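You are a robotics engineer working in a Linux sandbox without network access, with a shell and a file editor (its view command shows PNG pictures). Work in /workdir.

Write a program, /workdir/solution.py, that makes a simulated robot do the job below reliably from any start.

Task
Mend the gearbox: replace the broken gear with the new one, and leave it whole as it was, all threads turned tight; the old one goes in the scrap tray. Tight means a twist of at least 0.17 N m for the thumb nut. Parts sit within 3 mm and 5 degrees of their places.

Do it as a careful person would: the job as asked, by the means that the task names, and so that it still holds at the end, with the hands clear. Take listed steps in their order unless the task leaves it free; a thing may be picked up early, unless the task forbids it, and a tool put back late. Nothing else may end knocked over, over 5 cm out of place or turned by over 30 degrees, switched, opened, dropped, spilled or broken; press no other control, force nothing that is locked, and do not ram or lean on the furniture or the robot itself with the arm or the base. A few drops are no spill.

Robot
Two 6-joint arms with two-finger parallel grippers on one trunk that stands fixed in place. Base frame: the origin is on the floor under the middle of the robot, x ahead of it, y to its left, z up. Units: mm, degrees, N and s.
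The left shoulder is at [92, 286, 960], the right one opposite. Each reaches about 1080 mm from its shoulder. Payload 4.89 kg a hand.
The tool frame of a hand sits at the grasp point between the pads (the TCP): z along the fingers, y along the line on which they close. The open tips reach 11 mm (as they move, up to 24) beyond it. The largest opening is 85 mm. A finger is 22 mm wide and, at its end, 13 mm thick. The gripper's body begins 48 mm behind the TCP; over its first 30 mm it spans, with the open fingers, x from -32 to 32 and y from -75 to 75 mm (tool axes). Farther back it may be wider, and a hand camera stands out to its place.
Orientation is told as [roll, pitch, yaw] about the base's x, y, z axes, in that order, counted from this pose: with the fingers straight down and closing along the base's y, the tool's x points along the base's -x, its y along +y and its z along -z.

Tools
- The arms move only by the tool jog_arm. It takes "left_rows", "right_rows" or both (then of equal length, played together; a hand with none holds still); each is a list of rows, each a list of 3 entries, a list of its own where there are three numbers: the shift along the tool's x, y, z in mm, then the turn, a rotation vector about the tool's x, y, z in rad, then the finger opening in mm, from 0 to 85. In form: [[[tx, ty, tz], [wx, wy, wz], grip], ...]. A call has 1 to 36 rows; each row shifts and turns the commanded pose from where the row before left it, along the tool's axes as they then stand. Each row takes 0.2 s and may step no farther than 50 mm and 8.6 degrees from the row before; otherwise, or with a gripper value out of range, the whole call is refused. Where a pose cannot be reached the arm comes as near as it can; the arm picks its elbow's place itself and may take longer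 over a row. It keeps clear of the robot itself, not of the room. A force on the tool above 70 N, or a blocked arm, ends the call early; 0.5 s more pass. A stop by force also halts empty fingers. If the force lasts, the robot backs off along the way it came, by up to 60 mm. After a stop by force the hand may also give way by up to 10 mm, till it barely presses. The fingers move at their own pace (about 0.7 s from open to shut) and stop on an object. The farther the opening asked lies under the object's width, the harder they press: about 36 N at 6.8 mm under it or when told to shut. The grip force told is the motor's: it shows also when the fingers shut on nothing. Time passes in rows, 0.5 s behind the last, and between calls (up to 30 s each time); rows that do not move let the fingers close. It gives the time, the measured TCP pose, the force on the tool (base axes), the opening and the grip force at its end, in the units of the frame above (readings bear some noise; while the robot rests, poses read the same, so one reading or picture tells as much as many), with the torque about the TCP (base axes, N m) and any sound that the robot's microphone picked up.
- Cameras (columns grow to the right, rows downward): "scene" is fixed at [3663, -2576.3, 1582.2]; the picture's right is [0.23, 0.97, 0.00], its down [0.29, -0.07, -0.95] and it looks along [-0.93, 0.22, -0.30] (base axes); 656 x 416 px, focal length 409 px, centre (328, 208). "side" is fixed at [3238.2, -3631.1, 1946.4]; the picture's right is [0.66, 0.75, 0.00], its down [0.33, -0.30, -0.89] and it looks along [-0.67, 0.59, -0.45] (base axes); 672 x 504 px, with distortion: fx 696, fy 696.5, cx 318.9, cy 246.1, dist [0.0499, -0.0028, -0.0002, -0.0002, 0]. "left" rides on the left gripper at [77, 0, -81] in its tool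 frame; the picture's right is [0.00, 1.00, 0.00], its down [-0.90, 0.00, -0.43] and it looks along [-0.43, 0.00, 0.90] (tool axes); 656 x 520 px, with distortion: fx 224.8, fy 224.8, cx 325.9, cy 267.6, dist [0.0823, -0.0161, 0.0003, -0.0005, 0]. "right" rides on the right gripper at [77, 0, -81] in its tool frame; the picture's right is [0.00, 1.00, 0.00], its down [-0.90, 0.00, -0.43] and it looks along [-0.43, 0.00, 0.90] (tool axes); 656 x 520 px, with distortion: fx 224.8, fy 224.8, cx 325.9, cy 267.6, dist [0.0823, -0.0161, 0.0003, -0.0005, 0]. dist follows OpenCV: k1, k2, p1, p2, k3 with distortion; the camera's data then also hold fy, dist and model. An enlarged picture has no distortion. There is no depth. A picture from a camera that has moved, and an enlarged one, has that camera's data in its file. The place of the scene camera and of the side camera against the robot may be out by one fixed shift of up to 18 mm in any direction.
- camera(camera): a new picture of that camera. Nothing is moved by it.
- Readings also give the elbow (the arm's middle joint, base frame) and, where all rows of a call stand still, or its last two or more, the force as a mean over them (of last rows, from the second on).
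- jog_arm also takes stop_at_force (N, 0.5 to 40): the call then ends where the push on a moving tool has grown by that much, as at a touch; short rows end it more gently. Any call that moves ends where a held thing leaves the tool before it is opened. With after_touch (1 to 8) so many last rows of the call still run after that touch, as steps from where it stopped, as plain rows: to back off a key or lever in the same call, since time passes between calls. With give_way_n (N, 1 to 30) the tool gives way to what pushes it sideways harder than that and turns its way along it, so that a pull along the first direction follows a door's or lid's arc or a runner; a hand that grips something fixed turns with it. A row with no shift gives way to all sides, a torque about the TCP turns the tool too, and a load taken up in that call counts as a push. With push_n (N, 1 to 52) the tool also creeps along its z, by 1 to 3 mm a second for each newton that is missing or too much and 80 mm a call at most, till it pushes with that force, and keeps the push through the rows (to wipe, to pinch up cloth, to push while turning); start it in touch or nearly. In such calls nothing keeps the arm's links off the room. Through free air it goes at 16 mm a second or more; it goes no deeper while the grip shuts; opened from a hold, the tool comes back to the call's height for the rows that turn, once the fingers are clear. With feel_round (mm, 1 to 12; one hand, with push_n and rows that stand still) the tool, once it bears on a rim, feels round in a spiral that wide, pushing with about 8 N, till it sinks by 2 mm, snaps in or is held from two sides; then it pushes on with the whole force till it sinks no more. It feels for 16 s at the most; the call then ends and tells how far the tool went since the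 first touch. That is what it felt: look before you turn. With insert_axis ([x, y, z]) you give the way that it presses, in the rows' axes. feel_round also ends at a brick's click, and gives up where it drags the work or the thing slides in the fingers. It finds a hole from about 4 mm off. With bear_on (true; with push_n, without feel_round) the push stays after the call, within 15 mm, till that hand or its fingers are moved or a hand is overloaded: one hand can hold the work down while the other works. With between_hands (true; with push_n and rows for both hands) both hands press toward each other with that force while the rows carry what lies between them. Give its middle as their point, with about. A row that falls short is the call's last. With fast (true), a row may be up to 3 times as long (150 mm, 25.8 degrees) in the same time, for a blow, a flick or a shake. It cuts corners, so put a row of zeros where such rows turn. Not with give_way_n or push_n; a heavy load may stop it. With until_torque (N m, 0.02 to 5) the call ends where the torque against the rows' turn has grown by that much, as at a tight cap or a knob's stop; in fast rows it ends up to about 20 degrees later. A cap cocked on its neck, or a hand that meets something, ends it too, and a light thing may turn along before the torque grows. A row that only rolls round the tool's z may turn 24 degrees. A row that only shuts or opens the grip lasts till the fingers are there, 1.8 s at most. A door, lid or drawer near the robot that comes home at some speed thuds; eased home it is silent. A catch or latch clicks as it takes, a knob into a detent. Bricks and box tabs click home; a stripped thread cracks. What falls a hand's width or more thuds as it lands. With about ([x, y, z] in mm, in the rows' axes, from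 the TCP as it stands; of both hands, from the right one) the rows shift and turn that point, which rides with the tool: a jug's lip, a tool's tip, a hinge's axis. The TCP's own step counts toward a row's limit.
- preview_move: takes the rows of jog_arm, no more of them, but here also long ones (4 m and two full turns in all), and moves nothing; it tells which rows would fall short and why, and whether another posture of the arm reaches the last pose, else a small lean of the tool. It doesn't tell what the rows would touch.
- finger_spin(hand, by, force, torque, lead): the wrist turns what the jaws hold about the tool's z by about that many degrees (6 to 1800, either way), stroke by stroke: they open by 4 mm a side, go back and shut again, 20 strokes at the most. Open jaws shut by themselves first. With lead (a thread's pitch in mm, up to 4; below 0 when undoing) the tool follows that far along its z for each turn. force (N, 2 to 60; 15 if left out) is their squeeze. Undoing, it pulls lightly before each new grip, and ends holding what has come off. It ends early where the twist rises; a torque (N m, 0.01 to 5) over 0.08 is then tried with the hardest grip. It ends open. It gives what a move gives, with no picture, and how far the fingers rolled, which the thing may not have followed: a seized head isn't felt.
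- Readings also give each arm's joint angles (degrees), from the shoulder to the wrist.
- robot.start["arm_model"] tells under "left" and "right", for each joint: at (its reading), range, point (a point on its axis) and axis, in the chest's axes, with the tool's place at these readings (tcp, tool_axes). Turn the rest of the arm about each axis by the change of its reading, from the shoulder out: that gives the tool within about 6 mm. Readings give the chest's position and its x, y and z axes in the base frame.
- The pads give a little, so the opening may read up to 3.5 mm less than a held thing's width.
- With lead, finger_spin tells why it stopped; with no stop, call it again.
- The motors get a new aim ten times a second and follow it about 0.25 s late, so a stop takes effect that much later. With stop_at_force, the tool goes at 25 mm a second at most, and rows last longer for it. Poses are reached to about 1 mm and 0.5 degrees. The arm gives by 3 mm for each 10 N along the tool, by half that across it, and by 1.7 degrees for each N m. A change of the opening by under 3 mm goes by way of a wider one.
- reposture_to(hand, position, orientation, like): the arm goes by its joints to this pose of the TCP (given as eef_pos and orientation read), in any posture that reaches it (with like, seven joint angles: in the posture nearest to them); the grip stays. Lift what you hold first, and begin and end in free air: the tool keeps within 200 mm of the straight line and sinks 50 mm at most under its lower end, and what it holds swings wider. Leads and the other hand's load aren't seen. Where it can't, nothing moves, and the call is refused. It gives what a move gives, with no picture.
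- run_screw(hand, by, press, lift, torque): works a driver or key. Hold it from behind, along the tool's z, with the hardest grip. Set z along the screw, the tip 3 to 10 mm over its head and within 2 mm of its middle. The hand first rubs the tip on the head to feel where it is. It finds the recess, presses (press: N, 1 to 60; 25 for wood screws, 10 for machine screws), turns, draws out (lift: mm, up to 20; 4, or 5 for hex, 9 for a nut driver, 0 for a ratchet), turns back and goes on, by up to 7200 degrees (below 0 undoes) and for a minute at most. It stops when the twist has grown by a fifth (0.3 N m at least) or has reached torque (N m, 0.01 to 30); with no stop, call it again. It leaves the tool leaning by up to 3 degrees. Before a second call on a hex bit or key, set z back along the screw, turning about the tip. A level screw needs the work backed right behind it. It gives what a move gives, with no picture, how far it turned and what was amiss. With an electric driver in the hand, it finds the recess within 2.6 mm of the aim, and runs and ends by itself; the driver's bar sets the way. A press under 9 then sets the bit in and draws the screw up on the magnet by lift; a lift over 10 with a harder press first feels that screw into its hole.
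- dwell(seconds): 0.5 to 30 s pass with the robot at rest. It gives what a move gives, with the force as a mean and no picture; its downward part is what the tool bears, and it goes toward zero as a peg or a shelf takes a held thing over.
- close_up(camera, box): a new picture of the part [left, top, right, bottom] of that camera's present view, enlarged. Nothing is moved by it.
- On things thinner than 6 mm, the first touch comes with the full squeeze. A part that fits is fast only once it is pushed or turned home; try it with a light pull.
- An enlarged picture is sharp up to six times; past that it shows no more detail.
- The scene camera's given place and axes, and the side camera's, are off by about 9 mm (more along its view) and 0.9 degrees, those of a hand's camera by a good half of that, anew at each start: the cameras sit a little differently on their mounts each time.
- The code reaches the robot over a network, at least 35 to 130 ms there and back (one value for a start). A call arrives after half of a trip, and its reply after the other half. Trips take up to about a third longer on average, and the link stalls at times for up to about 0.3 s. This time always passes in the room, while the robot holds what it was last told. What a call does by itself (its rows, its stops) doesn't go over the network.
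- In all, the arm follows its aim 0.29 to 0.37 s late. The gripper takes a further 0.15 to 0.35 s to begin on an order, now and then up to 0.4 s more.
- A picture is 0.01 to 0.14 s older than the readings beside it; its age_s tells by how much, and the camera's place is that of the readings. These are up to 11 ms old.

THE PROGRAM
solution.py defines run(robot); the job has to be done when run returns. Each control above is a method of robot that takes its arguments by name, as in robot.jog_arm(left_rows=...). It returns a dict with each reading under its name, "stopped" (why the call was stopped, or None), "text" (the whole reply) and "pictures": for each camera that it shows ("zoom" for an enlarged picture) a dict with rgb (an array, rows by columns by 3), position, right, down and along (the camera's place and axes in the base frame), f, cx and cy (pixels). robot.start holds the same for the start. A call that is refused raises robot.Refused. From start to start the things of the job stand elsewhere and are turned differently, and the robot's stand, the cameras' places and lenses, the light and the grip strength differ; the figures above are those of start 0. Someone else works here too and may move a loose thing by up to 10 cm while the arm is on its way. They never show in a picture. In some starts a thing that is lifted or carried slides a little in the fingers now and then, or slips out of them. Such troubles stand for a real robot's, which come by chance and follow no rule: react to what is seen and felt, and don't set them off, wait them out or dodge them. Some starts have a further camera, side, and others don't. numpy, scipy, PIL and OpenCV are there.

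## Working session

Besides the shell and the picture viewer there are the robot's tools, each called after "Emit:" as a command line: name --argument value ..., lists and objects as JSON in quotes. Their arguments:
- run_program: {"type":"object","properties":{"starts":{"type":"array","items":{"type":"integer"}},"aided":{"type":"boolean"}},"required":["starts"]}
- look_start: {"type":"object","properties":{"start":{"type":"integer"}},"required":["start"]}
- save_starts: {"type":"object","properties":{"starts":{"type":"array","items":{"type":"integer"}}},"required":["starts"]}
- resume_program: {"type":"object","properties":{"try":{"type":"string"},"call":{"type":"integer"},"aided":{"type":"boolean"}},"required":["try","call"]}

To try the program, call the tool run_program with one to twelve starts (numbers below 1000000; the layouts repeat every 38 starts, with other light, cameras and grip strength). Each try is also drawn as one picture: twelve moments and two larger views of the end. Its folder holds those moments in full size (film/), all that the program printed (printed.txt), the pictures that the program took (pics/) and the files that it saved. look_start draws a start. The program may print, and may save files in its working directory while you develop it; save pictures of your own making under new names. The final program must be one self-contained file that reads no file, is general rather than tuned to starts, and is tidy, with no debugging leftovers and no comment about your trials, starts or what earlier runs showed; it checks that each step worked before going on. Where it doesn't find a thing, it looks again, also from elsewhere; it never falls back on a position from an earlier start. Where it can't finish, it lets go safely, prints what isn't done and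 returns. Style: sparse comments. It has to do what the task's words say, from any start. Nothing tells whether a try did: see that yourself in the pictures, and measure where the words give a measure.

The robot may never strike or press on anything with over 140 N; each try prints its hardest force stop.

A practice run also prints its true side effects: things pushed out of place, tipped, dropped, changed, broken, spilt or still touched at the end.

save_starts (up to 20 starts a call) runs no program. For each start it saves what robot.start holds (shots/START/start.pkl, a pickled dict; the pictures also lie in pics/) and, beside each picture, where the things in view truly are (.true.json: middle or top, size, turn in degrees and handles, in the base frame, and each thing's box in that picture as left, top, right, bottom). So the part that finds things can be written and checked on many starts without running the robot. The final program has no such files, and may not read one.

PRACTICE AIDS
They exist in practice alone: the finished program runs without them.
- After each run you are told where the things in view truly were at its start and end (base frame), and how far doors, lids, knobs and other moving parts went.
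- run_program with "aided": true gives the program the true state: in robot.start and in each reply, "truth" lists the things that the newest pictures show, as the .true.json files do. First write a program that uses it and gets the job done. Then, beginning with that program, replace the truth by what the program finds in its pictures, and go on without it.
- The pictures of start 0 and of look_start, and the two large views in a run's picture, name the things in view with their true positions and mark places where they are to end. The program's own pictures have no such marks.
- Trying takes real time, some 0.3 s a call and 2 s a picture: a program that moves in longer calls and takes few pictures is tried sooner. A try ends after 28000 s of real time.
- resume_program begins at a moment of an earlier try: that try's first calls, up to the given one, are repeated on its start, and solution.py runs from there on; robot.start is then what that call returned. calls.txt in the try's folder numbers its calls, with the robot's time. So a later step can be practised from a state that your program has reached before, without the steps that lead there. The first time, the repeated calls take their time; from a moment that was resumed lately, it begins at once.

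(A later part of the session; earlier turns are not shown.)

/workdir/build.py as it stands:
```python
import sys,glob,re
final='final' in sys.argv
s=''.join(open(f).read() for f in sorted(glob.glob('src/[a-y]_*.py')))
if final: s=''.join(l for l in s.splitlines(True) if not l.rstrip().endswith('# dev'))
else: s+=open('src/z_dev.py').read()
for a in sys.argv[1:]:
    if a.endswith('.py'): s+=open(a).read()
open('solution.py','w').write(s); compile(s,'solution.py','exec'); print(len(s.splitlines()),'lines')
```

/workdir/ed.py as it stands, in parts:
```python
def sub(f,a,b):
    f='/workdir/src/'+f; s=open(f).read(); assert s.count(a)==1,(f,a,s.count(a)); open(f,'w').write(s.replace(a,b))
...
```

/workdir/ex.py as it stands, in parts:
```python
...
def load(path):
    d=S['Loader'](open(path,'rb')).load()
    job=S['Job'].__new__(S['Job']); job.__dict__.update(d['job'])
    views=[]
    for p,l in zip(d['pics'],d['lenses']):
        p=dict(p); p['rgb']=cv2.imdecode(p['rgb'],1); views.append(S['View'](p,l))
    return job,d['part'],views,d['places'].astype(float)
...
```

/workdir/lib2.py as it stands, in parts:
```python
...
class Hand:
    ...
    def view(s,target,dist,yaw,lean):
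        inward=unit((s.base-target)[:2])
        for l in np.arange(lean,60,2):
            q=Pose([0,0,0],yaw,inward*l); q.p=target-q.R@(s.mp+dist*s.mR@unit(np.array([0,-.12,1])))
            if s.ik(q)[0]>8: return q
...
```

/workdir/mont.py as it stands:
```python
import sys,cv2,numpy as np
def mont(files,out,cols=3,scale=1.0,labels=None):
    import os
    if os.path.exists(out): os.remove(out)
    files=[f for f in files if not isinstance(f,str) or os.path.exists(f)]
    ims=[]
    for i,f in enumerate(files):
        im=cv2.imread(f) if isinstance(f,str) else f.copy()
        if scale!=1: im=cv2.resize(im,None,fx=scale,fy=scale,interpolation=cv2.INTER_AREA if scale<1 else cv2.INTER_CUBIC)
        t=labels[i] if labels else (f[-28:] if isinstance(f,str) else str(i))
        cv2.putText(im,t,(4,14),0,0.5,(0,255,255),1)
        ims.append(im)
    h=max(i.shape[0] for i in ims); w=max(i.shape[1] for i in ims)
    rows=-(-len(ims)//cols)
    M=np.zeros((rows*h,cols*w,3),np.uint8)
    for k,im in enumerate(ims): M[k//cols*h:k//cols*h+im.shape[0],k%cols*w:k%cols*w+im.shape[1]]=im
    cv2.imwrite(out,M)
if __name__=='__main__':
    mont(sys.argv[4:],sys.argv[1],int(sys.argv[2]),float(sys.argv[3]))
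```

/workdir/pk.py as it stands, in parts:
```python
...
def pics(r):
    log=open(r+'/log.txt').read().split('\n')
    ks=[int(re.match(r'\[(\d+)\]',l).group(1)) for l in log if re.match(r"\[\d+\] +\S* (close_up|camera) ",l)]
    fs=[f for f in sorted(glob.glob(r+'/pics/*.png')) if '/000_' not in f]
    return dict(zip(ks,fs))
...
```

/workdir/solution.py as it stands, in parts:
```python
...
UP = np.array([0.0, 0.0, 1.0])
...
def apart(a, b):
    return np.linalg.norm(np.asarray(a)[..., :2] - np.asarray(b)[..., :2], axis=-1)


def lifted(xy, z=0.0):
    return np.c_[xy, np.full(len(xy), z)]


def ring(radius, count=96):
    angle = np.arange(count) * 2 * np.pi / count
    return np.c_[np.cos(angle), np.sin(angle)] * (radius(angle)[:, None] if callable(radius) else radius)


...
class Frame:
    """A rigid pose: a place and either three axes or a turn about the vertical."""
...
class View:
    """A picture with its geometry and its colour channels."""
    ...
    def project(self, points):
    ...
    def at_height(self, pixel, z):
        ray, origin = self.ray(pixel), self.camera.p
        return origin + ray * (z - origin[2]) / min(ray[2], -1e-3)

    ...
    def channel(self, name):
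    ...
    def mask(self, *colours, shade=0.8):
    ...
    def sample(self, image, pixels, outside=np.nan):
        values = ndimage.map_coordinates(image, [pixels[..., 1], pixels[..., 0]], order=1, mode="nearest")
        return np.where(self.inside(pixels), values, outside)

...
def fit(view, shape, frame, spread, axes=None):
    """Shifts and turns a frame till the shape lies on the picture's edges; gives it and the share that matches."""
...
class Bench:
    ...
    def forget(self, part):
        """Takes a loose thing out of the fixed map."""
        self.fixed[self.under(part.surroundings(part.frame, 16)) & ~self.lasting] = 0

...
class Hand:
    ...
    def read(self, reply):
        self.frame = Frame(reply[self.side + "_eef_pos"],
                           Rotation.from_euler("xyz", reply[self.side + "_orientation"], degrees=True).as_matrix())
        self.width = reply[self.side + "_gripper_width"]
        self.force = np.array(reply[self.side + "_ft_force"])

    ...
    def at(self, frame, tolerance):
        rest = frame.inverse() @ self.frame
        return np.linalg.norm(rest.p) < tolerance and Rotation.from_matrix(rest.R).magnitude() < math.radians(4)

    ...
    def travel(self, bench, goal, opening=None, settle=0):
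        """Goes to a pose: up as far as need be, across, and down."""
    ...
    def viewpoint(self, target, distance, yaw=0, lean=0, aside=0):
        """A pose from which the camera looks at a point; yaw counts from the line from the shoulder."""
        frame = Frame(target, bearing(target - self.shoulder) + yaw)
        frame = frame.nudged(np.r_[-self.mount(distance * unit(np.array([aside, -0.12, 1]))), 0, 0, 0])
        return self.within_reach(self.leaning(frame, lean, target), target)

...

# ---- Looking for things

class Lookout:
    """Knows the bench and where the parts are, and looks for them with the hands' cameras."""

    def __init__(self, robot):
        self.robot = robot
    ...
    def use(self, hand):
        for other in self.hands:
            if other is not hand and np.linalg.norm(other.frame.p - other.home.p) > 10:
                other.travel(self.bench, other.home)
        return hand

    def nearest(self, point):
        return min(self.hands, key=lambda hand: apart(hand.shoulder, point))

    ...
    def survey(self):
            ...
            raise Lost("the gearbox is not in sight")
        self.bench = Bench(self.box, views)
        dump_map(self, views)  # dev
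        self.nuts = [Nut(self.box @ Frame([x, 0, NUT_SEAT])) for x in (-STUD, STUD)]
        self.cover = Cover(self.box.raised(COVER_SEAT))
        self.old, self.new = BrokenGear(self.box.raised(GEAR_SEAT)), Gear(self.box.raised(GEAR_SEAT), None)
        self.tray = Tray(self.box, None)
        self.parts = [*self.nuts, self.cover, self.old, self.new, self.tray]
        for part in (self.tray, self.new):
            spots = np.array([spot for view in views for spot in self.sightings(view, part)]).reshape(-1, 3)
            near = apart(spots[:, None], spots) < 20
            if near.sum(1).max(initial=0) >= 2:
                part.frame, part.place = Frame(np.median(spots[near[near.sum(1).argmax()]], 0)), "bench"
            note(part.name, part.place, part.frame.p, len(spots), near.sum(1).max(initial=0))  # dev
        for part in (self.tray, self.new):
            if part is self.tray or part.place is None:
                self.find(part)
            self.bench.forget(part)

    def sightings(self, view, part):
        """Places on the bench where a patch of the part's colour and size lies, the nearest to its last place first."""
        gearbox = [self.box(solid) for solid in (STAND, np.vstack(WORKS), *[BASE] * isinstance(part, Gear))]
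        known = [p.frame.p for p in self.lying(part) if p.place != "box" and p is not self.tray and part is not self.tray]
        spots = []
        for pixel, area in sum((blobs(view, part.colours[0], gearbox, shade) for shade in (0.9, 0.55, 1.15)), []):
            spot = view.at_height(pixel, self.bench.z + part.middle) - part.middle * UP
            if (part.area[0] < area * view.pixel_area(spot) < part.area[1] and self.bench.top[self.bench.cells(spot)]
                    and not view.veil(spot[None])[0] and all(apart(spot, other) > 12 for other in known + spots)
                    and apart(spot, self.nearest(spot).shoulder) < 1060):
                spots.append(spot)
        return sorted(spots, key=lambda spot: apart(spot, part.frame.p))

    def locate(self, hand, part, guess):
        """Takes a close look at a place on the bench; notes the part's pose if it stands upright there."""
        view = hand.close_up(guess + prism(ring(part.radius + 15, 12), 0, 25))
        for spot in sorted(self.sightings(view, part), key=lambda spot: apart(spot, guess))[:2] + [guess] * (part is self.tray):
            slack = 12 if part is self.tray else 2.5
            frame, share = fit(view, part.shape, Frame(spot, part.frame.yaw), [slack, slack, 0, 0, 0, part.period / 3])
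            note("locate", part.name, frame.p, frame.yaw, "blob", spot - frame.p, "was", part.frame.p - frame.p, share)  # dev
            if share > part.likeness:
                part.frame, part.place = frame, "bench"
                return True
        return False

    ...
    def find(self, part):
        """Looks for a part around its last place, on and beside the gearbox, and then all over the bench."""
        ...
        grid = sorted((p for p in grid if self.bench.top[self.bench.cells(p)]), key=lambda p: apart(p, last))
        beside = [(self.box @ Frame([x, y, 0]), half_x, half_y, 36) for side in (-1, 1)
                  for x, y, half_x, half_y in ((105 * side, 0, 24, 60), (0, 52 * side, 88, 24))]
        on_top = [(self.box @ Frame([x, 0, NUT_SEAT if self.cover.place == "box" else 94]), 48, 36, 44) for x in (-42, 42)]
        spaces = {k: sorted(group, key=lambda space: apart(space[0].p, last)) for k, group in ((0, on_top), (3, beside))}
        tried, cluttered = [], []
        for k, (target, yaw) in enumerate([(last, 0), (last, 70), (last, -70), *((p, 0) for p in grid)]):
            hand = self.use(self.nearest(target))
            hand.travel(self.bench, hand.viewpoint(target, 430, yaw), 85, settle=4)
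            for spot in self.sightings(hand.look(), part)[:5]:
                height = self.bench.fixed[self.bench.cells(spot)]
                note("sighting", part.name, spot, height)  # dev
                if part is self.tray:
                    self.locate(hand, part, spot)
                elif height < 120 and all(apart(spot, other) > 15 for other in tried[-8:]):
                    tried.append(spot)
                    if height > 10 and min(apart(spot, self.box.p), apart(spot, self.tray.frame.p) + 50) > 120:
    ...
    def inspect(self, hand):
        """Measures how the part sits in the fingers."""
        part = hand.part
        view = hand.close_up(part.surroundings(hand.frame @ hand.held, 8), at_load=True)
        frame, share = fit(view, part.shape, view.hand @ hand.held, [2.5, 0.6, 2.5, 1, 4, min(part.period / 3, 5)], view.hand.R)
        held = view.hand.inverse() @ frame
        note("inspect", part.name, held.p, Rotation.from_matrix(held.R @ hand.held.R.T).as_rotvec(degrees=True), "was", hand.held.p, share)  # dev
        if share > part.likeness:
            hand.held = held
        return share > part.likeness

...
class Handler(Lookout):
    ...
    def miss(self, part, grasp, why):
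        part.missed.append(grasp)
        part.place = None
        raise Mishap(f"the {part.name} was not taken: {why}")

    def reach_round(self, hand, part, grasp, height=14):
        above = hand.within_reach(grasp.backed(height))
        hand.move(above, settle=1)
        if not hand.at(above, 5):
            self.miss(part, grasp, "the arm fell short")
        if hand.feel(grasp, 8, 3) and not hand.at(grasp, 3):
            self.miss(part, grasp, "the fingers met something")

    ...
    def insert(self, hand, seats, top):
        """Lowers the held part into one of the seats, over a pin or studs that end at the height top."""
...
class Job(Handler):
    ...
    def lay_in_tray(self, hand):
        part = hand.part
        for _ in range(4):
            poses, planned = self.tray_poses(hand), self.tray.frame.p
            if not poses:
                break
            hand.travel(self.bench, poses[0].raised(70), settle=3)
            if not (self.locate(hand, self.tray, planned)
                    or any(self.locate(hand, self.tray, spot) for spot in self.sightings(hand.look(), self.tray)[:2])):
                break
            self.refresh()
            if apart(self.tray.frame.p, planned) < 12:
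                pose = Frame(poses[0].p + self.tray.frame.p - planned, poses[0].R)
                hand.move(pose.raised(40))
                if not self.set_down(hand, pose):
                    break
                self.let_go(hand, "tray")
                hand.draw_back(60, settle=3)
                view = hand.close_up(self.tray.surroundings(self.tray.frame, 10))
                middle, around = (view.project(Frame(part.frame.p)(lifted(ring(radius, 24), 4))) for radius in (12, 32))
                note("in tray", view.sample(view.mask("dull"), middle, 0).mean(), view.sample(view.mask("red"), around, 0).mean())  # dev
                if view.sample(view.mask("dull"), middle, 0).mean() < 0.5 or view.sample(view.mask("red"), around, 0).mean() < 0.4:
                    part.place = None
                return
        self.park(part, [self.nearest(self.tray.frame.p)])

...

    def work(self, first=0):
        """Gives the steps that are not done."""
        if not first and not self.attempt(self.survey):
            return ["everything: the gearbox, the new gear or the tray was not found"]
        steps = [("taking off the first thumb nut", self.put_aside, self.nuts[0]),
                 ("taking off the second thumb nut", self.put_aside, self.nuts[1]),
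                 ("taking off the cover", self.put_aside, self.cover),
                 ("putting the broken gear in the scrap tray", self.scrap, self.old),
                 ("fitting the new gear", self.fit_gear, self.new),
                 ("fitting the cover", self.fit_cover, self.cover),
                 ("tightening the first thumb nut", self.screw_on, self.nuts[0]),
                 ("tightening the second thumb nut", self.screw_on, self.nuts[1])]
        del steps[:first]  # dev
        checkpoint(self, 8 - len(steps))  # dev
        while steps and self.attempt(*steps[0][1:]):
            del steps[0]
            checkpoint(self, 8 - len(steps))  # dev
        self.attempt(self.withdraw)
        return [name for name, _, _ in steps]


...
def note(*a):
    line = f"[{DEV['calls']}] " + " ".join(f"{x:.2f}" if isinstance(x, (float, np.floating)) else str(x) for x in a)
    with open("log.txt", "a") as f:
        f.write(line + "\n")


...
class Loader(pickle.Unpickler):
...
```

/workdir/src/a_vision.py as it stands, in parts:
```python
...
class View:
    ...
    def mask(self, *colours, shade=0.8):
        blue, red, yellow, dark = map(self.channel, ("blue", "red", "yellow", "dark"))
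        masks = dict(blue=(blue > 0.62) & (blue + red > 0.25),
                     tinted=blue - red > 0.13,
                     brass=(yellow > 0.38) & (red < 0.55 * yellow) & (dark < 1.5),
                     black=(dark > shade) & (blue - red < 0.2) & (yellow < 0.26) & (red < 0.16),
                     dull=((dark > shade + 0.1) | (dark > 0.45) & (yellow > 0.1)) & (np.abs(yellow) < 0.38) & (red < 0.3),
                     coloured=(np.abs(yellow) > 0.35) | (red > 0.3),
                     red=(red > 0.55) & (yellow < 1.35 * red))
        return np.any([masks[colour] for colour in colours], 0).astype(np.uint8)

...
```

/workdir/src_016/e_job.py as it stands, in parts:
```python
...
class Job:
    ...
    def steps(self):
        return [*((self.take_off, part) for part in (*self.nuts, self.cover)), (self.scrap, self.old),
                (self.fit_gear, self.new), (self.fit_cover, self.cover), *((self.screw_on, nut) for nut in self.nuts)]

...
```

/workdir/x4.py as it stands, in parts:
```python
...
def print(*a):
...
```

```bash
cd /workdir && python lr.py 024_start44 133 180 MISHAP,STEP,examined,grasp,parking,sighting,locate,anchor,silhouette; echo; python lr.py 024_start52 45 200 MISHAP,STEP,examined,grasp,parking,sighting,locate,anchor,silhouette,inspect,'new gear','scrap',spot; python lr.py 024_start52 0 40 'new gear,scrap,box'
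```

```text
[133] MISHAP the cover was not taken: the fingers missed it 
[155] sighting cover [ 779.3 -311.6 739.4] 0.0 
[161] anchor cover [ 779.35 -311.66 752.45] [0.68 0.6 0.67] 
[161] silhouette [ 779.11 -312.02 740.08] 0.92 9972.65 0.98 
[161] silhouette [ 780.22 -310.01 742.21] 31.16 6868.47 0.71 
[161] examined cover bench [ 779.11 -312.02 750.95] axis [0.01 0.01 1. ] 0.92 -0.73 sunk 0.16 
[161] grasp cover right [ 779.1 -312.0 768.4 89.2 0. 0. ] cost -24.4 spare 200.2 16 True 
[163] locate cover [ 778.7 -312.4 739.4] -0.4 blob [-0.0 1.1 0. ] was [0.3 0.4 0. ] 1.0 
[175] === STEP 6 
[175] grasp thumb nut right [804.9 14.9 765.9 -45.1 0. 0. ] cost -24.1 spare 63.3 24.5 True 
[177] locate thumb nut [805.0 13.9 739.4] -90.0 blob [-0.2 0.2 0. ] was [-0.0 0.9 0. ] 0.9 

[46] parking thumb nut [759.9 104.8 766.0 -90.0 0. 0. ] 334.0 tilt 0.5 fall -0.0 
[48] inspect thumb nut [ -1.3 -0.5 -26.7] [-0.5 3.3 5.1] was [ -0.1 0. -26.5 ] 0.3 
[55] sighting thumb nut [760.9 106.0 739.5] 0.0 
[61] anchor thumb nut [760.98 106.06 748.52] [0.92 0.93 0.92] 
[61] silhouette [760.46 105.33 738.43] 0.42 8786.04 0.94 
[61] silhouette [760.62 105.35 755.04] 179.20 7389.34 0.95 
[61] anchor thumb nut [764.98 94.06 764.52] [0.02 0.33 0.81] 
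[61] silhouette [762.29 96.39 754.72] 121.04 5036.04 0.71 
[61] silhouette [767.65 106.98 752.42] 105.36 4613.27 0.54 
[61] anchor thumb nut [760.98 126.06 744.52] [0.23 0.16 0.23] 
[61] silhouette [757.74 101.39 745.88] 116.51 6308.72 0.62 
[61] silhouette [769.64 108.74 738.99] 53.72 5437.00 0.70 
[61] examined thumb nut bench [760.46 105.33 747.92] axis [ 0.01 -0. 1. ] 0.42 -13.80 sunk 1.14 
[61] === STEP 1 
[61] grasp thumb nut right [ 790.1 -118.7 881.0 14.9 0. 0. ] cost -29.8 spare 119.3 24.5 True 
[71] parking thumb nut [ 820.0 -210.1 765.9 59.9 0. 0. ] 370.3 tilt 0.5 fall -0.0 
[73] inspect thumb nut [ -0.3 0.0 -25.4] [ 1.4 -2.1 -13.9] was [ 0.1 0. -26.4 ] 0.9 
[78] === STEP 2 
[78] grasp cover right [790.2 -50.7 879.5 -0.0 0. 0. ] cost -27.3 spare 91.5 16 True 
[84] parking cover [671.0 -74.9 769.1 -0.2 0. 0. ] 447.8 tilt 0.2 fall 0.0 
[86] inspect cover [ -1.0 0.0 -29.2] [-0.2 -0.0 -0.2] was [ -1. 0. -29.2] 1.0 
[91] === STEP 3 
[91] grasp broken gear left [790.2 -50.7 865.3 -90.0 0. 0. ] cost -26.6 spare 44.4 16 True 
[100] locate scrap tray [837.6 236.5 739.5] -75.9 blob [-13.2 0.7 0. ] was [-2.2 0. 0. ] 0.7 
[106] === STEP 4 
[108] grasp new gear right [ 759.8 -314.5 770.7 -90.0 0. 0. ] cost 3.4 spare 219.7 16 True 
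[111] locate new gear [ 753.0 -305.6 739.5] -10.5 blob [0.5 5.8 0. ] was [ 6.7 -8.9 0. ] 0.0 
[113] sighting new gear [ 763.4 -292.7 739.5] 0.0 
[119] anchor new gear [ 763.42 -292.74 768.52] [0.83 0.84 0.72] 
[119] silhouette [ 762.33 -299.68 772.02] 175.10 12565.88 0.18 
[119] silhouette [ 764.41 -302.08 764.19] 3.31 11639.52 0.19 
[119] anchor new gear [ 735.42 -300.74 744.52] [0.06 0.65 0.2 ] 
[119] silhouette [ 746.78 -302.57 743.7 ] 2.64 13417.92 0.04 
[119] silhouette [ 747.97 -306.85 756.82] 177.24 12978.67 0.11 
[119] sighting new gear [ 893.5 -248.7 739.5] 30.0 
[133] sighting new gear [ 758.8 -284.9 739.5] 0.0 
[133] sighting new gear [ 895.1 -249.0 739.5] 30.0 
[135] sighting new gear [ 758.6 -300.1 739.5] 0.0 
[135] sighting new gear [ 893.1 -248.0 739.5] 30.0 
[137] sighting new gear [ 764.3 -291.0 739.5] 0.0 
[137] sighting new gear [ 893.6 -248.7 739.5] 30.0 
[165] sighting new gear [ 752.9 -290.7 739.5] 0.0 
[165] sighting new gear [ 894.2 -248.6 739.5] 30.0 
[167] sighting new gear [ 762.5 -301.7 739.5] 0.0 
[167] sighting new gear [ 893.4 -248.5 739.5] 30.0 
[169] sighting new gear [ 753.2 -302.2 739.5] 0.0 
[169] sighting new gear [ 894.1 -248.1 739.5] 30.0 
[172] sighting new gear [ 765.2 -322.3 739.5] 0.0 
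[179] anchor new gear [ 757.29 -294.38 760.52] [0.78 0.83 0.89] 
[179] silhouette [ 757.59 -294.2 767.16] 175.63 11647.68 0.12 
[179] silhouette [ 756.35 -286.66 754.61] 4.64 10917.04 0.03 
[182] sighting new gear [ 753.9 -323.0 739.5] 0.0 
[182] sighting new gear [ 893.9 -245.5 739.5] 40.0 
[184] sighting new gear [ 894.8 -244.8 739.5] 40.0 
[193] anchor new gear [ 893.5 -248.79 744.52] [0.96 0.96 0.95] 
[193] silhouette [ 895.25 -248. 738.43] 2.10 12002.72 0.98 
[193] silhouette [ 895.17 -248.96 745.64] 178.38 9712.20 0.96 
[193] anchor new gear [ 885.5 -272.79 772.52] [0.92 0.56 0.53] 
[193] silhouette [ 892.04 -267.33 758.28] 8.08 5448.66 0.61 
[193] silhouette [ 893.14 -267.03 764.19] 96.41 4505.02 0.62 
[193] examined new gear bench [ 895.25 -248. 744.52] axis [0.03 0.02 1. ] 2.10 36.51 sunk 1.95 
[193] grasp new gear right [ 895.2 -248. 770.7 74.9 0. 0. ] cost 1198.2 spare 72.9 16 True 
[195] locate new gear [ 894.6 -247.5 739.5] 28.5 blob [-0.1 -0.6 0. ] was [ 0.6 -0.4 0. ] 0.9 
[33] box [790.2 -50.7 739.5] -90.0 10 [array([-0.5, -4.5, -3.9, 0. , -0.0, -0.3]), array([ 0.6, -5.5, 2.3, -0.2, 0.1, 0.1])] 
[33] scrap tray bench [836.8 237.6 739.5] 6 6 
[33] new gear bench [ 759.8 -314.5 739.5] 11 7 
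[37] locate scrap tray [835.4 236.5 739.5] -75.7 blob [-0.1 -0.2 0. ] was [1.4 1.0 0. ] 0.8 
```

View /workdir/runs/024_start52/film.png

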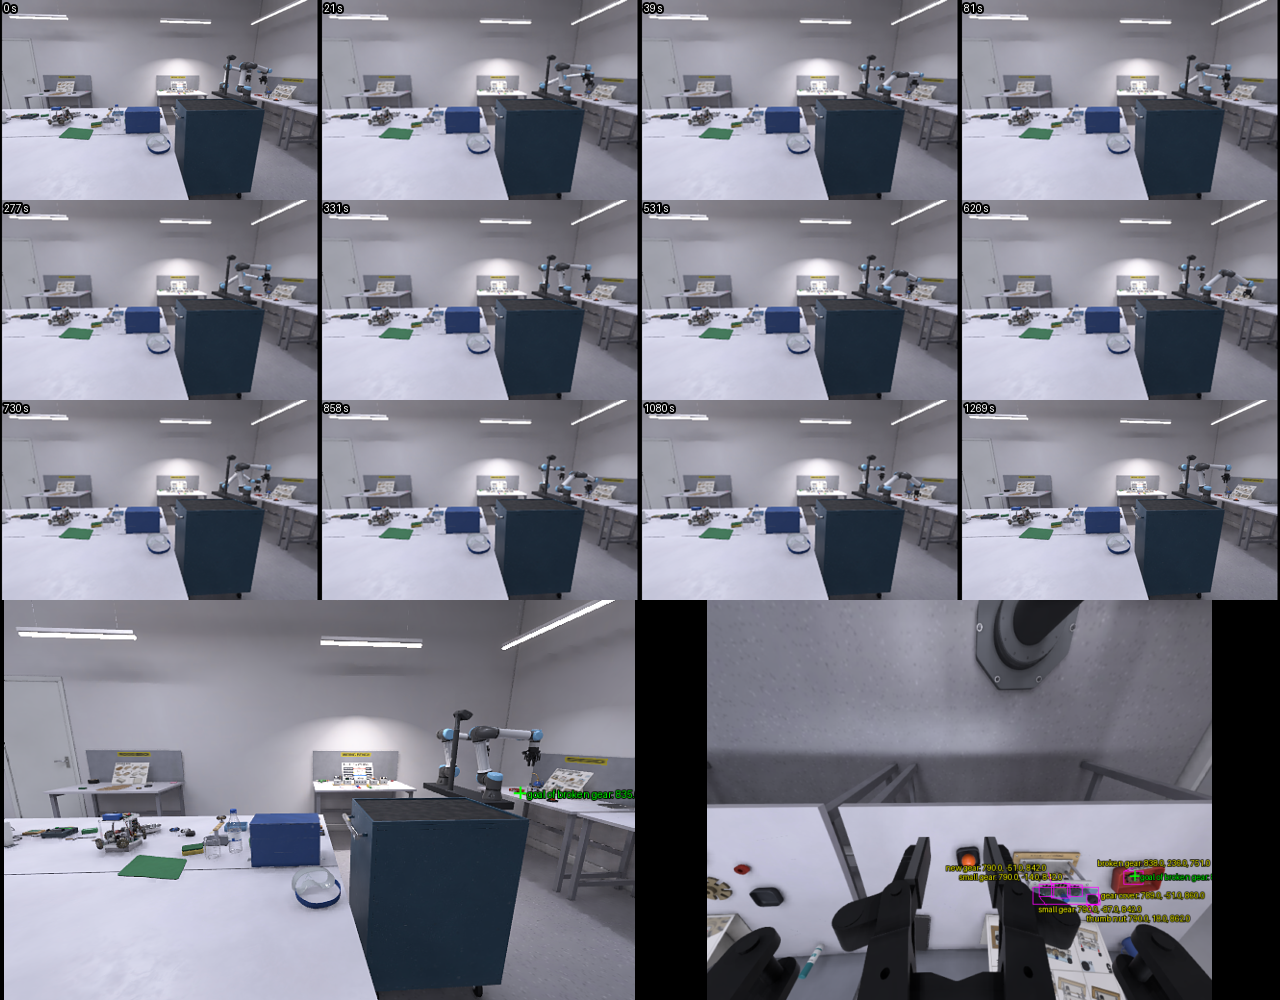

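```bash
cd /workdir && cat pk.py; python mont.py v/a.jpg 3 0.7 $(python pk.py 024_start52 113 195 48 111) runs/024_start52/map.png $(python pk.py 024_start44 98)
```

```text
import re,glob,json,numpy as np
from PIL import Image
def pics(r):
    log=open(r+'/log.txt').read().split('\n')
    ks=[int(re.match(r'\[(\d+)\]',l).group(1)) for l in log if re.match(r"\[\d+\] +\S* (close_up|camera) ",l)]
    fs=[f for f in sorted(glob.glob(r+'/pics/*.png')) if '/000_' not in f]
    return dict(zip(ks,fs))
def pic(path):
    d=json.load(open(path[:-4]+'.json')); d['rgb']=np.array(Image.open(path).convert('RGB')); return d
if __name__=='__main__':
    import sys
    P=pics('runs/'+sys.argv[1])
    print(' '.join(P[int(k)] for k in sys.argv[2:]) if sys.argv[2:] else list(P))
```

View /workdir/v/a.jpg

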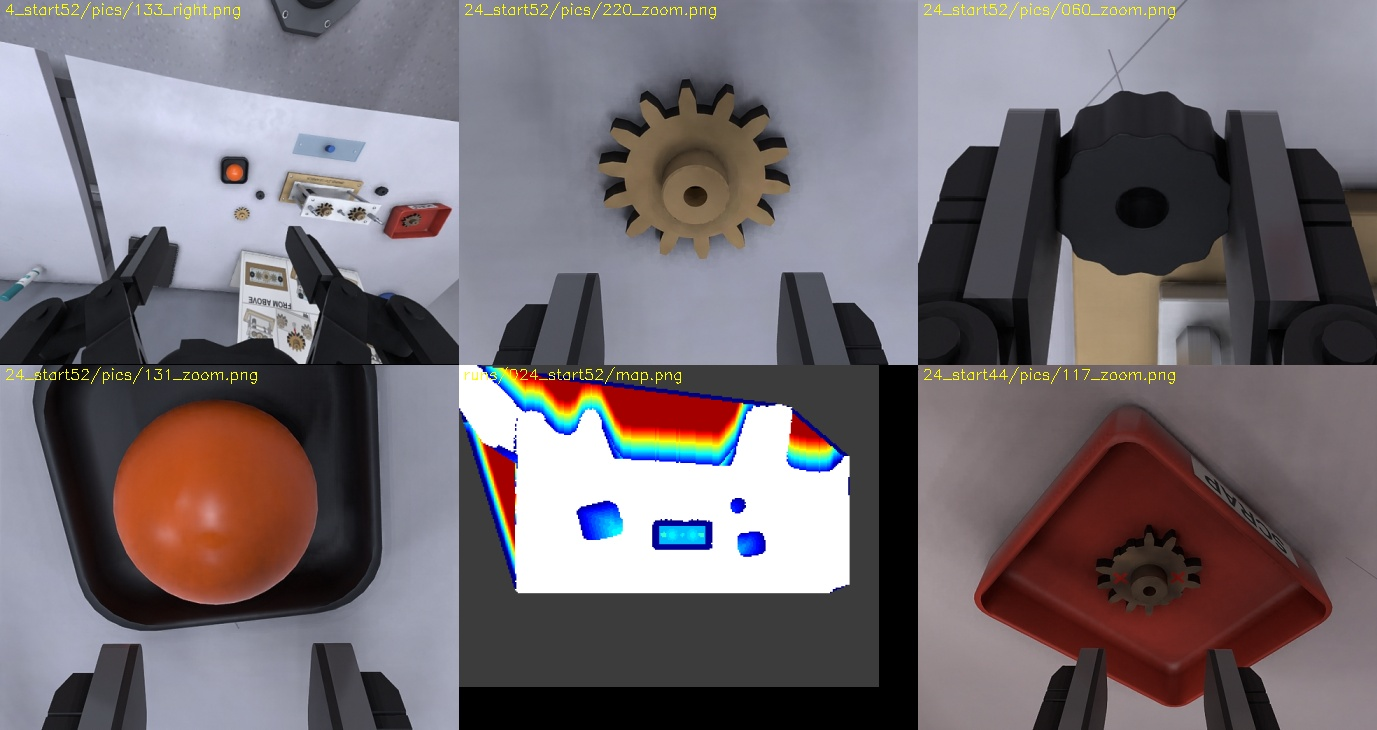

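```bash
cd /workdir && cp -r src src_024 && cat ed.py && cat > /tmp/e1.py <<'EOF'
import sys; sys.path.insert(0,'/workdir')
from ed import *
s=open(E).read()
a=s.index("        for part in (self.tray, self.new):\n            spots =")
b=s.index("    def sightings(")
s=s[:a]+'''        for part in (self.tray, self.new):
            self.pick_out(part, views)
            self.bench.forget(part)

    def pick_out(self, part, views):
        """Looks closely at the places where the pictures show something like the part, the most often seen first."""
        spots = np.array([spot for view in views for spot in self.sightings(view, part)]).reshape(-1, 3)
        for _ in range(5):
            group = max(apart(spots[:, None], spots) < 20, key=sum, default=[])
            if sum(group) < 2:
                break
            part.frame, spots = Frame(np.median(spots[group], 0)), spots[~group]
            note(part.name, part.frame.p, sum(group), len(spots))  # dev
            hand = self.use(self.nearest(part.frame.p))
            hand.travel(self.bench, hand.viewpoint(part.frame.p, OVERVIEW), settle=4)
            if self.locate(hand, part, part.frame.p):
                return
        self.find(part)

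'''+s[b:]
open(E,'w').write(s)
sub(E,"hand.viewpoint(target, 430, yaw)","hand.viewpoint(target, OVERVIEW, yaw)")
sub(E,"# ---- Looking for things\n\n","# ---- Looking for things\n\nOVERVIEW = 430\n\n\n")
sub(E,"""        frame, share = fit(view, part.shape, view.hand @ hand.held, [2.5, 0.6, 2.5, 1, 4, min(part.period / 3, 5)], view.hand.R)
""","""        swing = 5 if part is self.cover else part.period / 3
        frame, share = fit(view, part.shape, view.hand @ hand.held, [2.5, 0.6, 2.5, 1, 4, swing], view.hand.R)
""")
sub(F,"""        if not hand.at(above, 5):
            self.miss""","""        if not hand.at(above, 8):
            self.miss""")
sub(F,"""        if not hand.at(above, 5):
            return False""","""        if not hand.at(above, 8):
            return False""")
s=open(G).read()
a=s.index("                middle, around = (view.project(")
b=s.index("                    part.place = None\n                return")
s=s[:a]+'''                middle, around = (view.sample(view.mask("red"), view.project(Frame(part.frame.p)(lifted(ring(radius, 24), 4))), 0).mean()
                                  for radius in (12, 32))
                note("in tray", middle, around)  # dev
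                if middle > 0.4 or around < 0.4:
'''+s[b:]
open(G,'w').write(s)
EOF
python /tmp/e1.py && python build.py && cat > /tmp/t.py <<'EOF'
import sys,glob,re,pickle; sys.path.insert(0,'/workdir')
import solution as S, numpy as np, pk, cv2
from solution import *
tiles=[]
for r in sorted(glob.glob('runs/024_*'))+sorted(glob.glob('runs/016_*')):
    log=open(r+'/log.txt').read()
    m=re.search(r'\[(\d+)\] in tray.*',log)
    if not m: continue
    P=pk.pics(r); pic=pk.pic(P[int(m.group(1))])
    st=Loader(open(r+'/state4.pkl','rb')).load()
    side='left' if re.findall(r'\[%d\] .*?jog_arm \{\'(\w+)_rows'%(int(m.group(1))-1),log)[0]=='left' else 'right'
    lens=[h for h in st['hands'] if h['side']==side][0]['lens']
    v=View(pic,lens); p=st['job']['old'].frame.p
    print(r,m.group(0),[round(float(v.sample(v.mask('red'),v.project(Frame(p)(lifted(ring(rad,24),4))),0).mean()),2) for rad in (12,32)])
EOF
python /tmp/t.py
```

```text
def sub(f,a,b):
    f='/workdir/src/'+f; s=open(f).read(); assert s.count(a)==1,(f,a,s.count(a)); open(f,'w').write(s.replace(a,b))
def between(f,a,b,new):
    f='/workdir/src/'+f; s=open(f).read(); i=s.index(a); j=s.index(b,i) if b else len(s); open(f,'w').write(s[:i]+new+s[j:])
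A,B,C,D,E,F,G,Z='a_vision.py','b_shapes.py','c_bench.py','d_hand.py','e_job.py','f_handling.py','g_job.py','z_dev.py'Traceback (most recent call last):
  File "/tmp/e1.py", line 3, in <module>
    s=open(E).read()
      ~~~~^^^
FileNotFoundError: [Errno 2] No such file or directory: 'e_job.py'
python3.13: can't open file '/tmp/t.py': [Errno 2] No such file or directory
```

```bash
cd /workdir && sed -i "s/open(E/open('\/workdir\/src\/'+E/g; s/open(G/open('\/workdir\/src\/'+G/g" /tmp/e1.py && python /tmp/e1.py && python build.py; cat > /tmp/t.py <<'EOF'
import sys,glob,re,pickle; sys.path.insert(0,'/workdir')
import solution as S, numpy as np, pk, cv2
from solution import *
tiles=[]
for r in sorted(glob.glob('runs/024_*')):
    log=open(r+'/log.txt').read()
    m=re.search(r'\[(\d+)\] in tray.*',log)
    if not m: continue
    P=pk.pics(r); pic=pk.pic(P[int(m.group(1))])
    st=Loader(open(r+'/state4.pkl','rb')).load()
    side='left' if re.findall(r'\[%d\] .*?jog_arm \{\'(\w+)_rows'%(int(m.group(1))-1),log)[0]=='left' else 'right'
    lens=[h for h in st['hands'] if h['side']==side][0]['lens']
    v=View(pic,lens); p=st['job']['old'].frame.p
    print(r,m.group(0),[round(float(v.sample(v.mask('red'),v.project(Frame(p)(lifted(ring(rad,24),4))),0).mean()),2) for rad in (12,32)])
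EOF
python /tmp/t.py
```

```text
1708 lines
runs/024_start44 [98] in tray 0.33 1.00 [0.08, 1.0]
runs/024_start45 [106] in tray 0.71 1.00 [0.12, 1.0]
runs/024_start51 [98] in tray 0.62 1.00 [0.08, 1.0]
runs/024_start52 [106] in tray 0.71 1.00 [0.12, 1.0]
runs/024_start55 [98] in tray 0.62 1.00 [0.08, 1.0]
runs/024_start56 [97] in tray 0.75 1.00 [0.17, 1.0]
runs/024_start57 [97] in tray 0.12 0.92 [0.12, 1.0]
runs/024_start59 [97] in tray 0.71 1.00 [0.17, 1.0]
runs/024_start60 [97] in tray 0.75 1.00 [0.12, 1.0]
runs/024_start61 [98] in tray 0.88 1.00 [0.12, 1.0]
runs/024_start62 [99] in tray 0.62 1.00 [0.38, 1.0]
runs/024_start63 [97] in tray 0.67 0.96 [0.21, 0.96]
```

```bash
cd /workdir && python - <<'EOF'
from ed import *
sub(G,"middle > 0.4 or around < 0.4","middle > 0.6 or around < 0.4")
EOF
python build.py; cat > /tmp/t.py <<'EOF'
import sys,glob,re,pickle; sys.path.insert(0,'/workdir')
import solution as S, numpy as np, pk, cv2
from solution import *
for r in sorted(glob.glob('runs/024_*')):
    log=open(r+'/log.txt').read()
    P=pk.pics(r)
    st=Loader(open(r+'/state4.pkl','rb')).load()
    for m in re.finditer(r'\[(\d+)\] locate new gear.*',log):
        k=int(m.group(1)); pic=pk.pic(P[k])
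        side=re.findall(r"\[%d\] .*?close_up \{'camera': '(\w+)"%k,log)[0]
        lens=[h for h in st['hands'] if h['side']==side][0]['lens']
        v=View(pic,lens); M=v.mask('brass')>0
        print(r,k,m.group(0)[-5:],M.sum(),np.percentile(v.channel('red')[M],[5,50,95,99]),np.percentile(v.channel('yellow')[M],[5,50,95,99]))
EOF
python /tmp/t.py; ls shots | wc -l
```

```text
1708 lines
runs/024_start44 115  0.99 35894 [0.17 0.19 0.24 0.36] [0.47 0.54 0.64 0.99]
runs/024_start45 112  0.91 38694 [0.17 0.19 0.22 0.29] [0.47 0.54 0.57 0.74]
runs/024_start51 102  0.82 38002 [0.16 0.19 0.23 0.28] [0.45 0.55 0.63 0.75]
runs/024_start52 111  0.04 37855 [0.76 0.8  0.83 0.85] [1.42 1.54 1.74 1.83]
runs/024_start52 195  0.99 37893 [0.16 0.18 0.2  0.29] [0.46 0.52 0.55 0.76]
runs/024_start55 103  0.92 36385 [0.18 0.2  0.22 0.33] [0.47 0.54 0.59 0.84]
runs/024_start56 101  0.93 39004 [0.16 0.19 0.21 0.23] [0.44 0.52 0.55 0.58]
runs/024_start57 114  0.74 61775 [0.15 0.18 0.2  0.23] [0.44 0.53 0.57 0.61]
runs/024_start59 101  0.88 38392 [0.16 0.19 0.22 0.33] [0.46 0.54 0.59 0.91]
runs/024_start60 101  1.00 35797 [0.16 0.19 0.21 0.27] [0.46 0.52 0.56 0.67]
runs/024_start61 104  0.63 36559 [0.16 0.18 0.23 0.3 ] [0.47 0.54 0.62 0.81]
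runs/024_start62 104  0.78 75332 [0.14 0.17 0.21 0.25] [0.41 0.48 0.57 0.65]
runs/024_start63 101  0.99 38078 [0.16 0.18 0.21 0.28] [0.46 0.52 0.57 0.75]
38
```

```bash
cd /workdir && python - <<'EOF'
from ed import *
sub(A,"(red < 0.55 * yellow) & (dark < 1.5)","(red < 0.55 * np.minimum(yellow, 1)) & (dark < 1.5)")
EOF
python build.py; python mont.py v/a.jpg 3 0.7 runs/024_start61/fit_104_* runs/024_start57/fit_114_* runs/024_start62/fit_104_*; grep -h "locate new gear" runs/024_start{61,57,62,51}/log.txt
```

```text
1708 lines
[104] locate new gear [ 882.86 -201.84  739.46] -0.14 blob [-0.7  -0.07  0.  ] was [-0.55  0.08  0.  ] 0.63
[114] locate new gear [ 770.1  -244.16  739.93] 1.86 blob [ 0.22 -0.84  0.  ] was [-0.77 -0.12  0.  ] 0.74
[104] locate new gear [706.55  21.63 739.45] -7.59 blob [-0.77  0.05  0.  ] was [0.56 0.62 0.  ] 0.78
[102] locate new gear [ 735.39 -172.5   739.48] -5.54 blob [-0.8 -0.1  0. ] was [0.15 0.14 0.  ] 0.82
```

View /workdir/v/a.jpg

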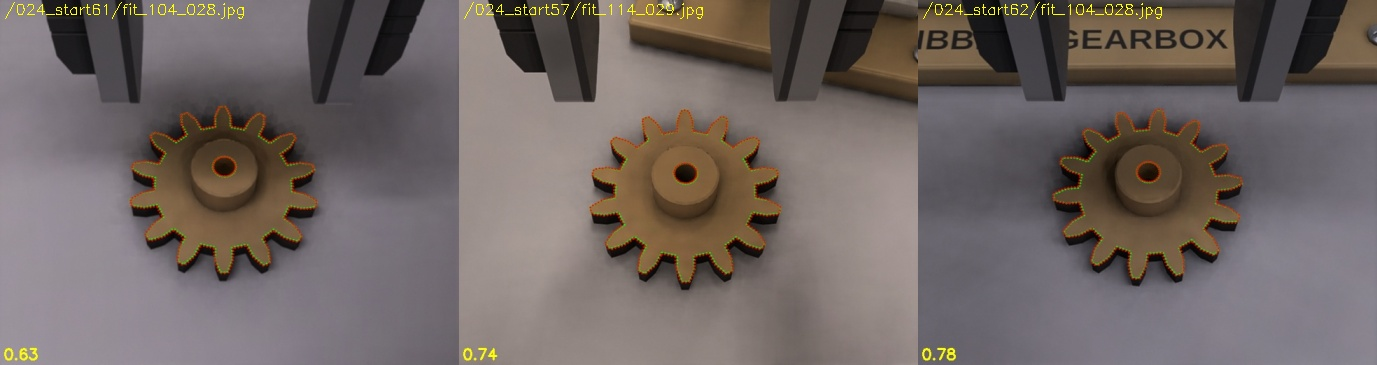

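```bash
cd /workdir && cat > /tmp/t.py <<'EOF'
import sys,glob,re,pickle; sys.path.insert(0,'/workdir')
import solution as S, numpy as np, pk, cv2
from solution import *
S.show=lambda *a:None
for r in sorted(glob.glob('runs/024_*')):
    log=open(r+'/log.txt').read()
    P=pk.pics(r)
    st=Loader(open(r+'/state4.pkl','rb')).load()
    out=[]
    for m in re.finditer(r'\[(\d+)\] locate (new gear|thumb nut|cover) \[([^\]]*)\] (\S+).*',log):
        k=int(m.group(1)); pic=pk.pic(P[k])
        side=re.findall(r"\[%d\] .*?close_up \{'camera': '(\w+)"%k,log)[0]
        lens=[h for h in st['hands'] if h['side']==side][0]['lens']
        v=View(pic,lens); p=np.array(m.group(3).split(),float); part={'new gear':Gear,'thumb nut':Nut,'cover':Cover}[m.group(2)]
        f0,s0=fit(v,part.shape,Frame(p,float(m.group(4))),[2.5,2.5,0,0,0,part.period/3])
        f,s=fit(v,part.shape,Frame(p,float(m.group(4))),[2.5,2.5,1,0,0,part.period/3])
        out.append(f"{m.group(2)[:3]} {s0:.2f}>{s:.2f} {(f.p-f0.p).round(1)}")
    print(r[-2:],' | '.join(out))
EOF
python /tmp/t.py
```

```text
44 new 0.99>0.99 [-0.4 -0.   0.8] | cov 1.00>1.00 [-0.   0.3 -0.6] | cov 0.97>0.97 [-0.   0.3 -0.5] | thu 0.93>0.94 [-0.4  0.4  0.9] | thu 0.96>0.96 [-0.5  0.   0.8]
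45 new 0.91>0.95 [-0.2 -0.6  1.4] | cov 0.95>0.96 [ 0.4  0.  -0.8] | thu 0.82>0.82 [0.1 0.5 0.8] | thu 0.99>0.99 [-0.2  0.1  0.5]
51 new 0.82>0.92 [-0.8  0.1  1.9] | cov 0.95>0.96 [ 0.4 -0.  -0.9] | thu 0.84>0.91 [-0.6 -0.   1. ] | thu 0.93>0.93 [-0.2 -0.5  0.9]
52 new 0.07>0.06 [ 0.1 -0.2 -0.3] | new 0.99>0.99 [-0.1 -0.3  0.6] | cov 1.00>1.00 [ 0.2 -0.1 -0.4] | thu 0.85>0.86 [0.  0.7 1. ] | thu 0.98>0.99 [-0.2 -0.4  0.8]
55 new 0.92>0.96 [-0.5 -0.3  1.3] | cov 0.97>0.98 [ 0.4 -0.  -0.8] | thu 0.90>0.94 [-0.3  0.3  0.8] | thu 0.98>0.98 [-0.1 -0.3  0.5]
56 new 0.93>0.94 [-0.5 -0.1  1.2] | cov 0.95>0.96 [ 0.1  0.2 -0.5] | thu 0.94>0.93 [-0.4  0.   0.7] | thu 0.93>0.92 [-0.2  0.1  0.5]
57 new 0.74>0.90 [ 0.2 -1.1  2. ] | cov 1.00>1.00 [ 0.1  0.  -0.3] | thu 0.95>0.96 [-0.4  0.3  0.9] | thu 0.99>0.99 [-0.4  0.3  0.9]
59 new 0.88>0.92 [-0.7 -0.2  1.4] | cov 1.00>1.00 [ 0.3  0.  -0.5] | thu 0.98>0.98 [-0.4  0.2  0.8] | thu 0.94>0.94 [-0.1 -0.3  0.6] | thu 0.91>0.93 [ 0.3 -0.4  0.8]
60 new 1.00>1.00 [-0.5  0.   1.1] | cov 0.96>0.96 [ 0.1  0.  -0.3] | thu 0.92>0.92 [-0.3  0.4  0.9] | thu 0.96>0.96 [ 0.  -0.3  0.6]
61 new 0.63>0.89 [-1.3  0.1  2.2] | cov 0.96>0.96 [ 0.1  0.  -0.2] | thu 0.89>0.91 [-0.6  0.2  1. ] | thu 0.82>0.87 [-0.  -0.6  0.9]
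62 new 0.78>0.94 [-1.  0.  2.] | cov 0.94>0.94 [ 0.  -0.  -0.1] | thu 0.90>0.91 [-0.7  0.2  1.1] | thu 0.82>0.95 [0.  0.8 1.3] | thu 0.96>0.97 [ 0.  -0.5  0.9]
63 new 0.99>0.99 [-0.5 -0.2  1.1] | cov 0.96>0.96 [ 0.   0.  -0.1] | thu 0.98>0.98 [-0.2  0.1  0.3] | thu 0.84>0.87 [ 0.1 -0.6  1. ]
```

```bash
cd /workdir && python - <<'EOF'
from ed import *
sub(E,"[slack, slack, 0, 0, 0, part.period / 3])","[slack, slack, 1, 0, 0, part.period / 3])")
sub(E,"""                part.frame, part.place = frame, "bench"
                return True
""","""                middle = view.at_height(view.project(frame(part.middle * UP)), self.bench.z + part.middle)
                part.frame, part.place = Frame(middle - part.middle * UP, frame.yaw), "bench"
                return True
""")
sub(G,"def work(self, first=0):","def work(self):")
sub(G,"if not first and not self.attempt","if not self.attempt")
sub(G,"        del steps[:first]  # dev\n","")
EOF
python build.py; python -m pyflakes solution.py 2>&1 | head
```

```text
1708 lines
python3.13: No module named pyflakes
```

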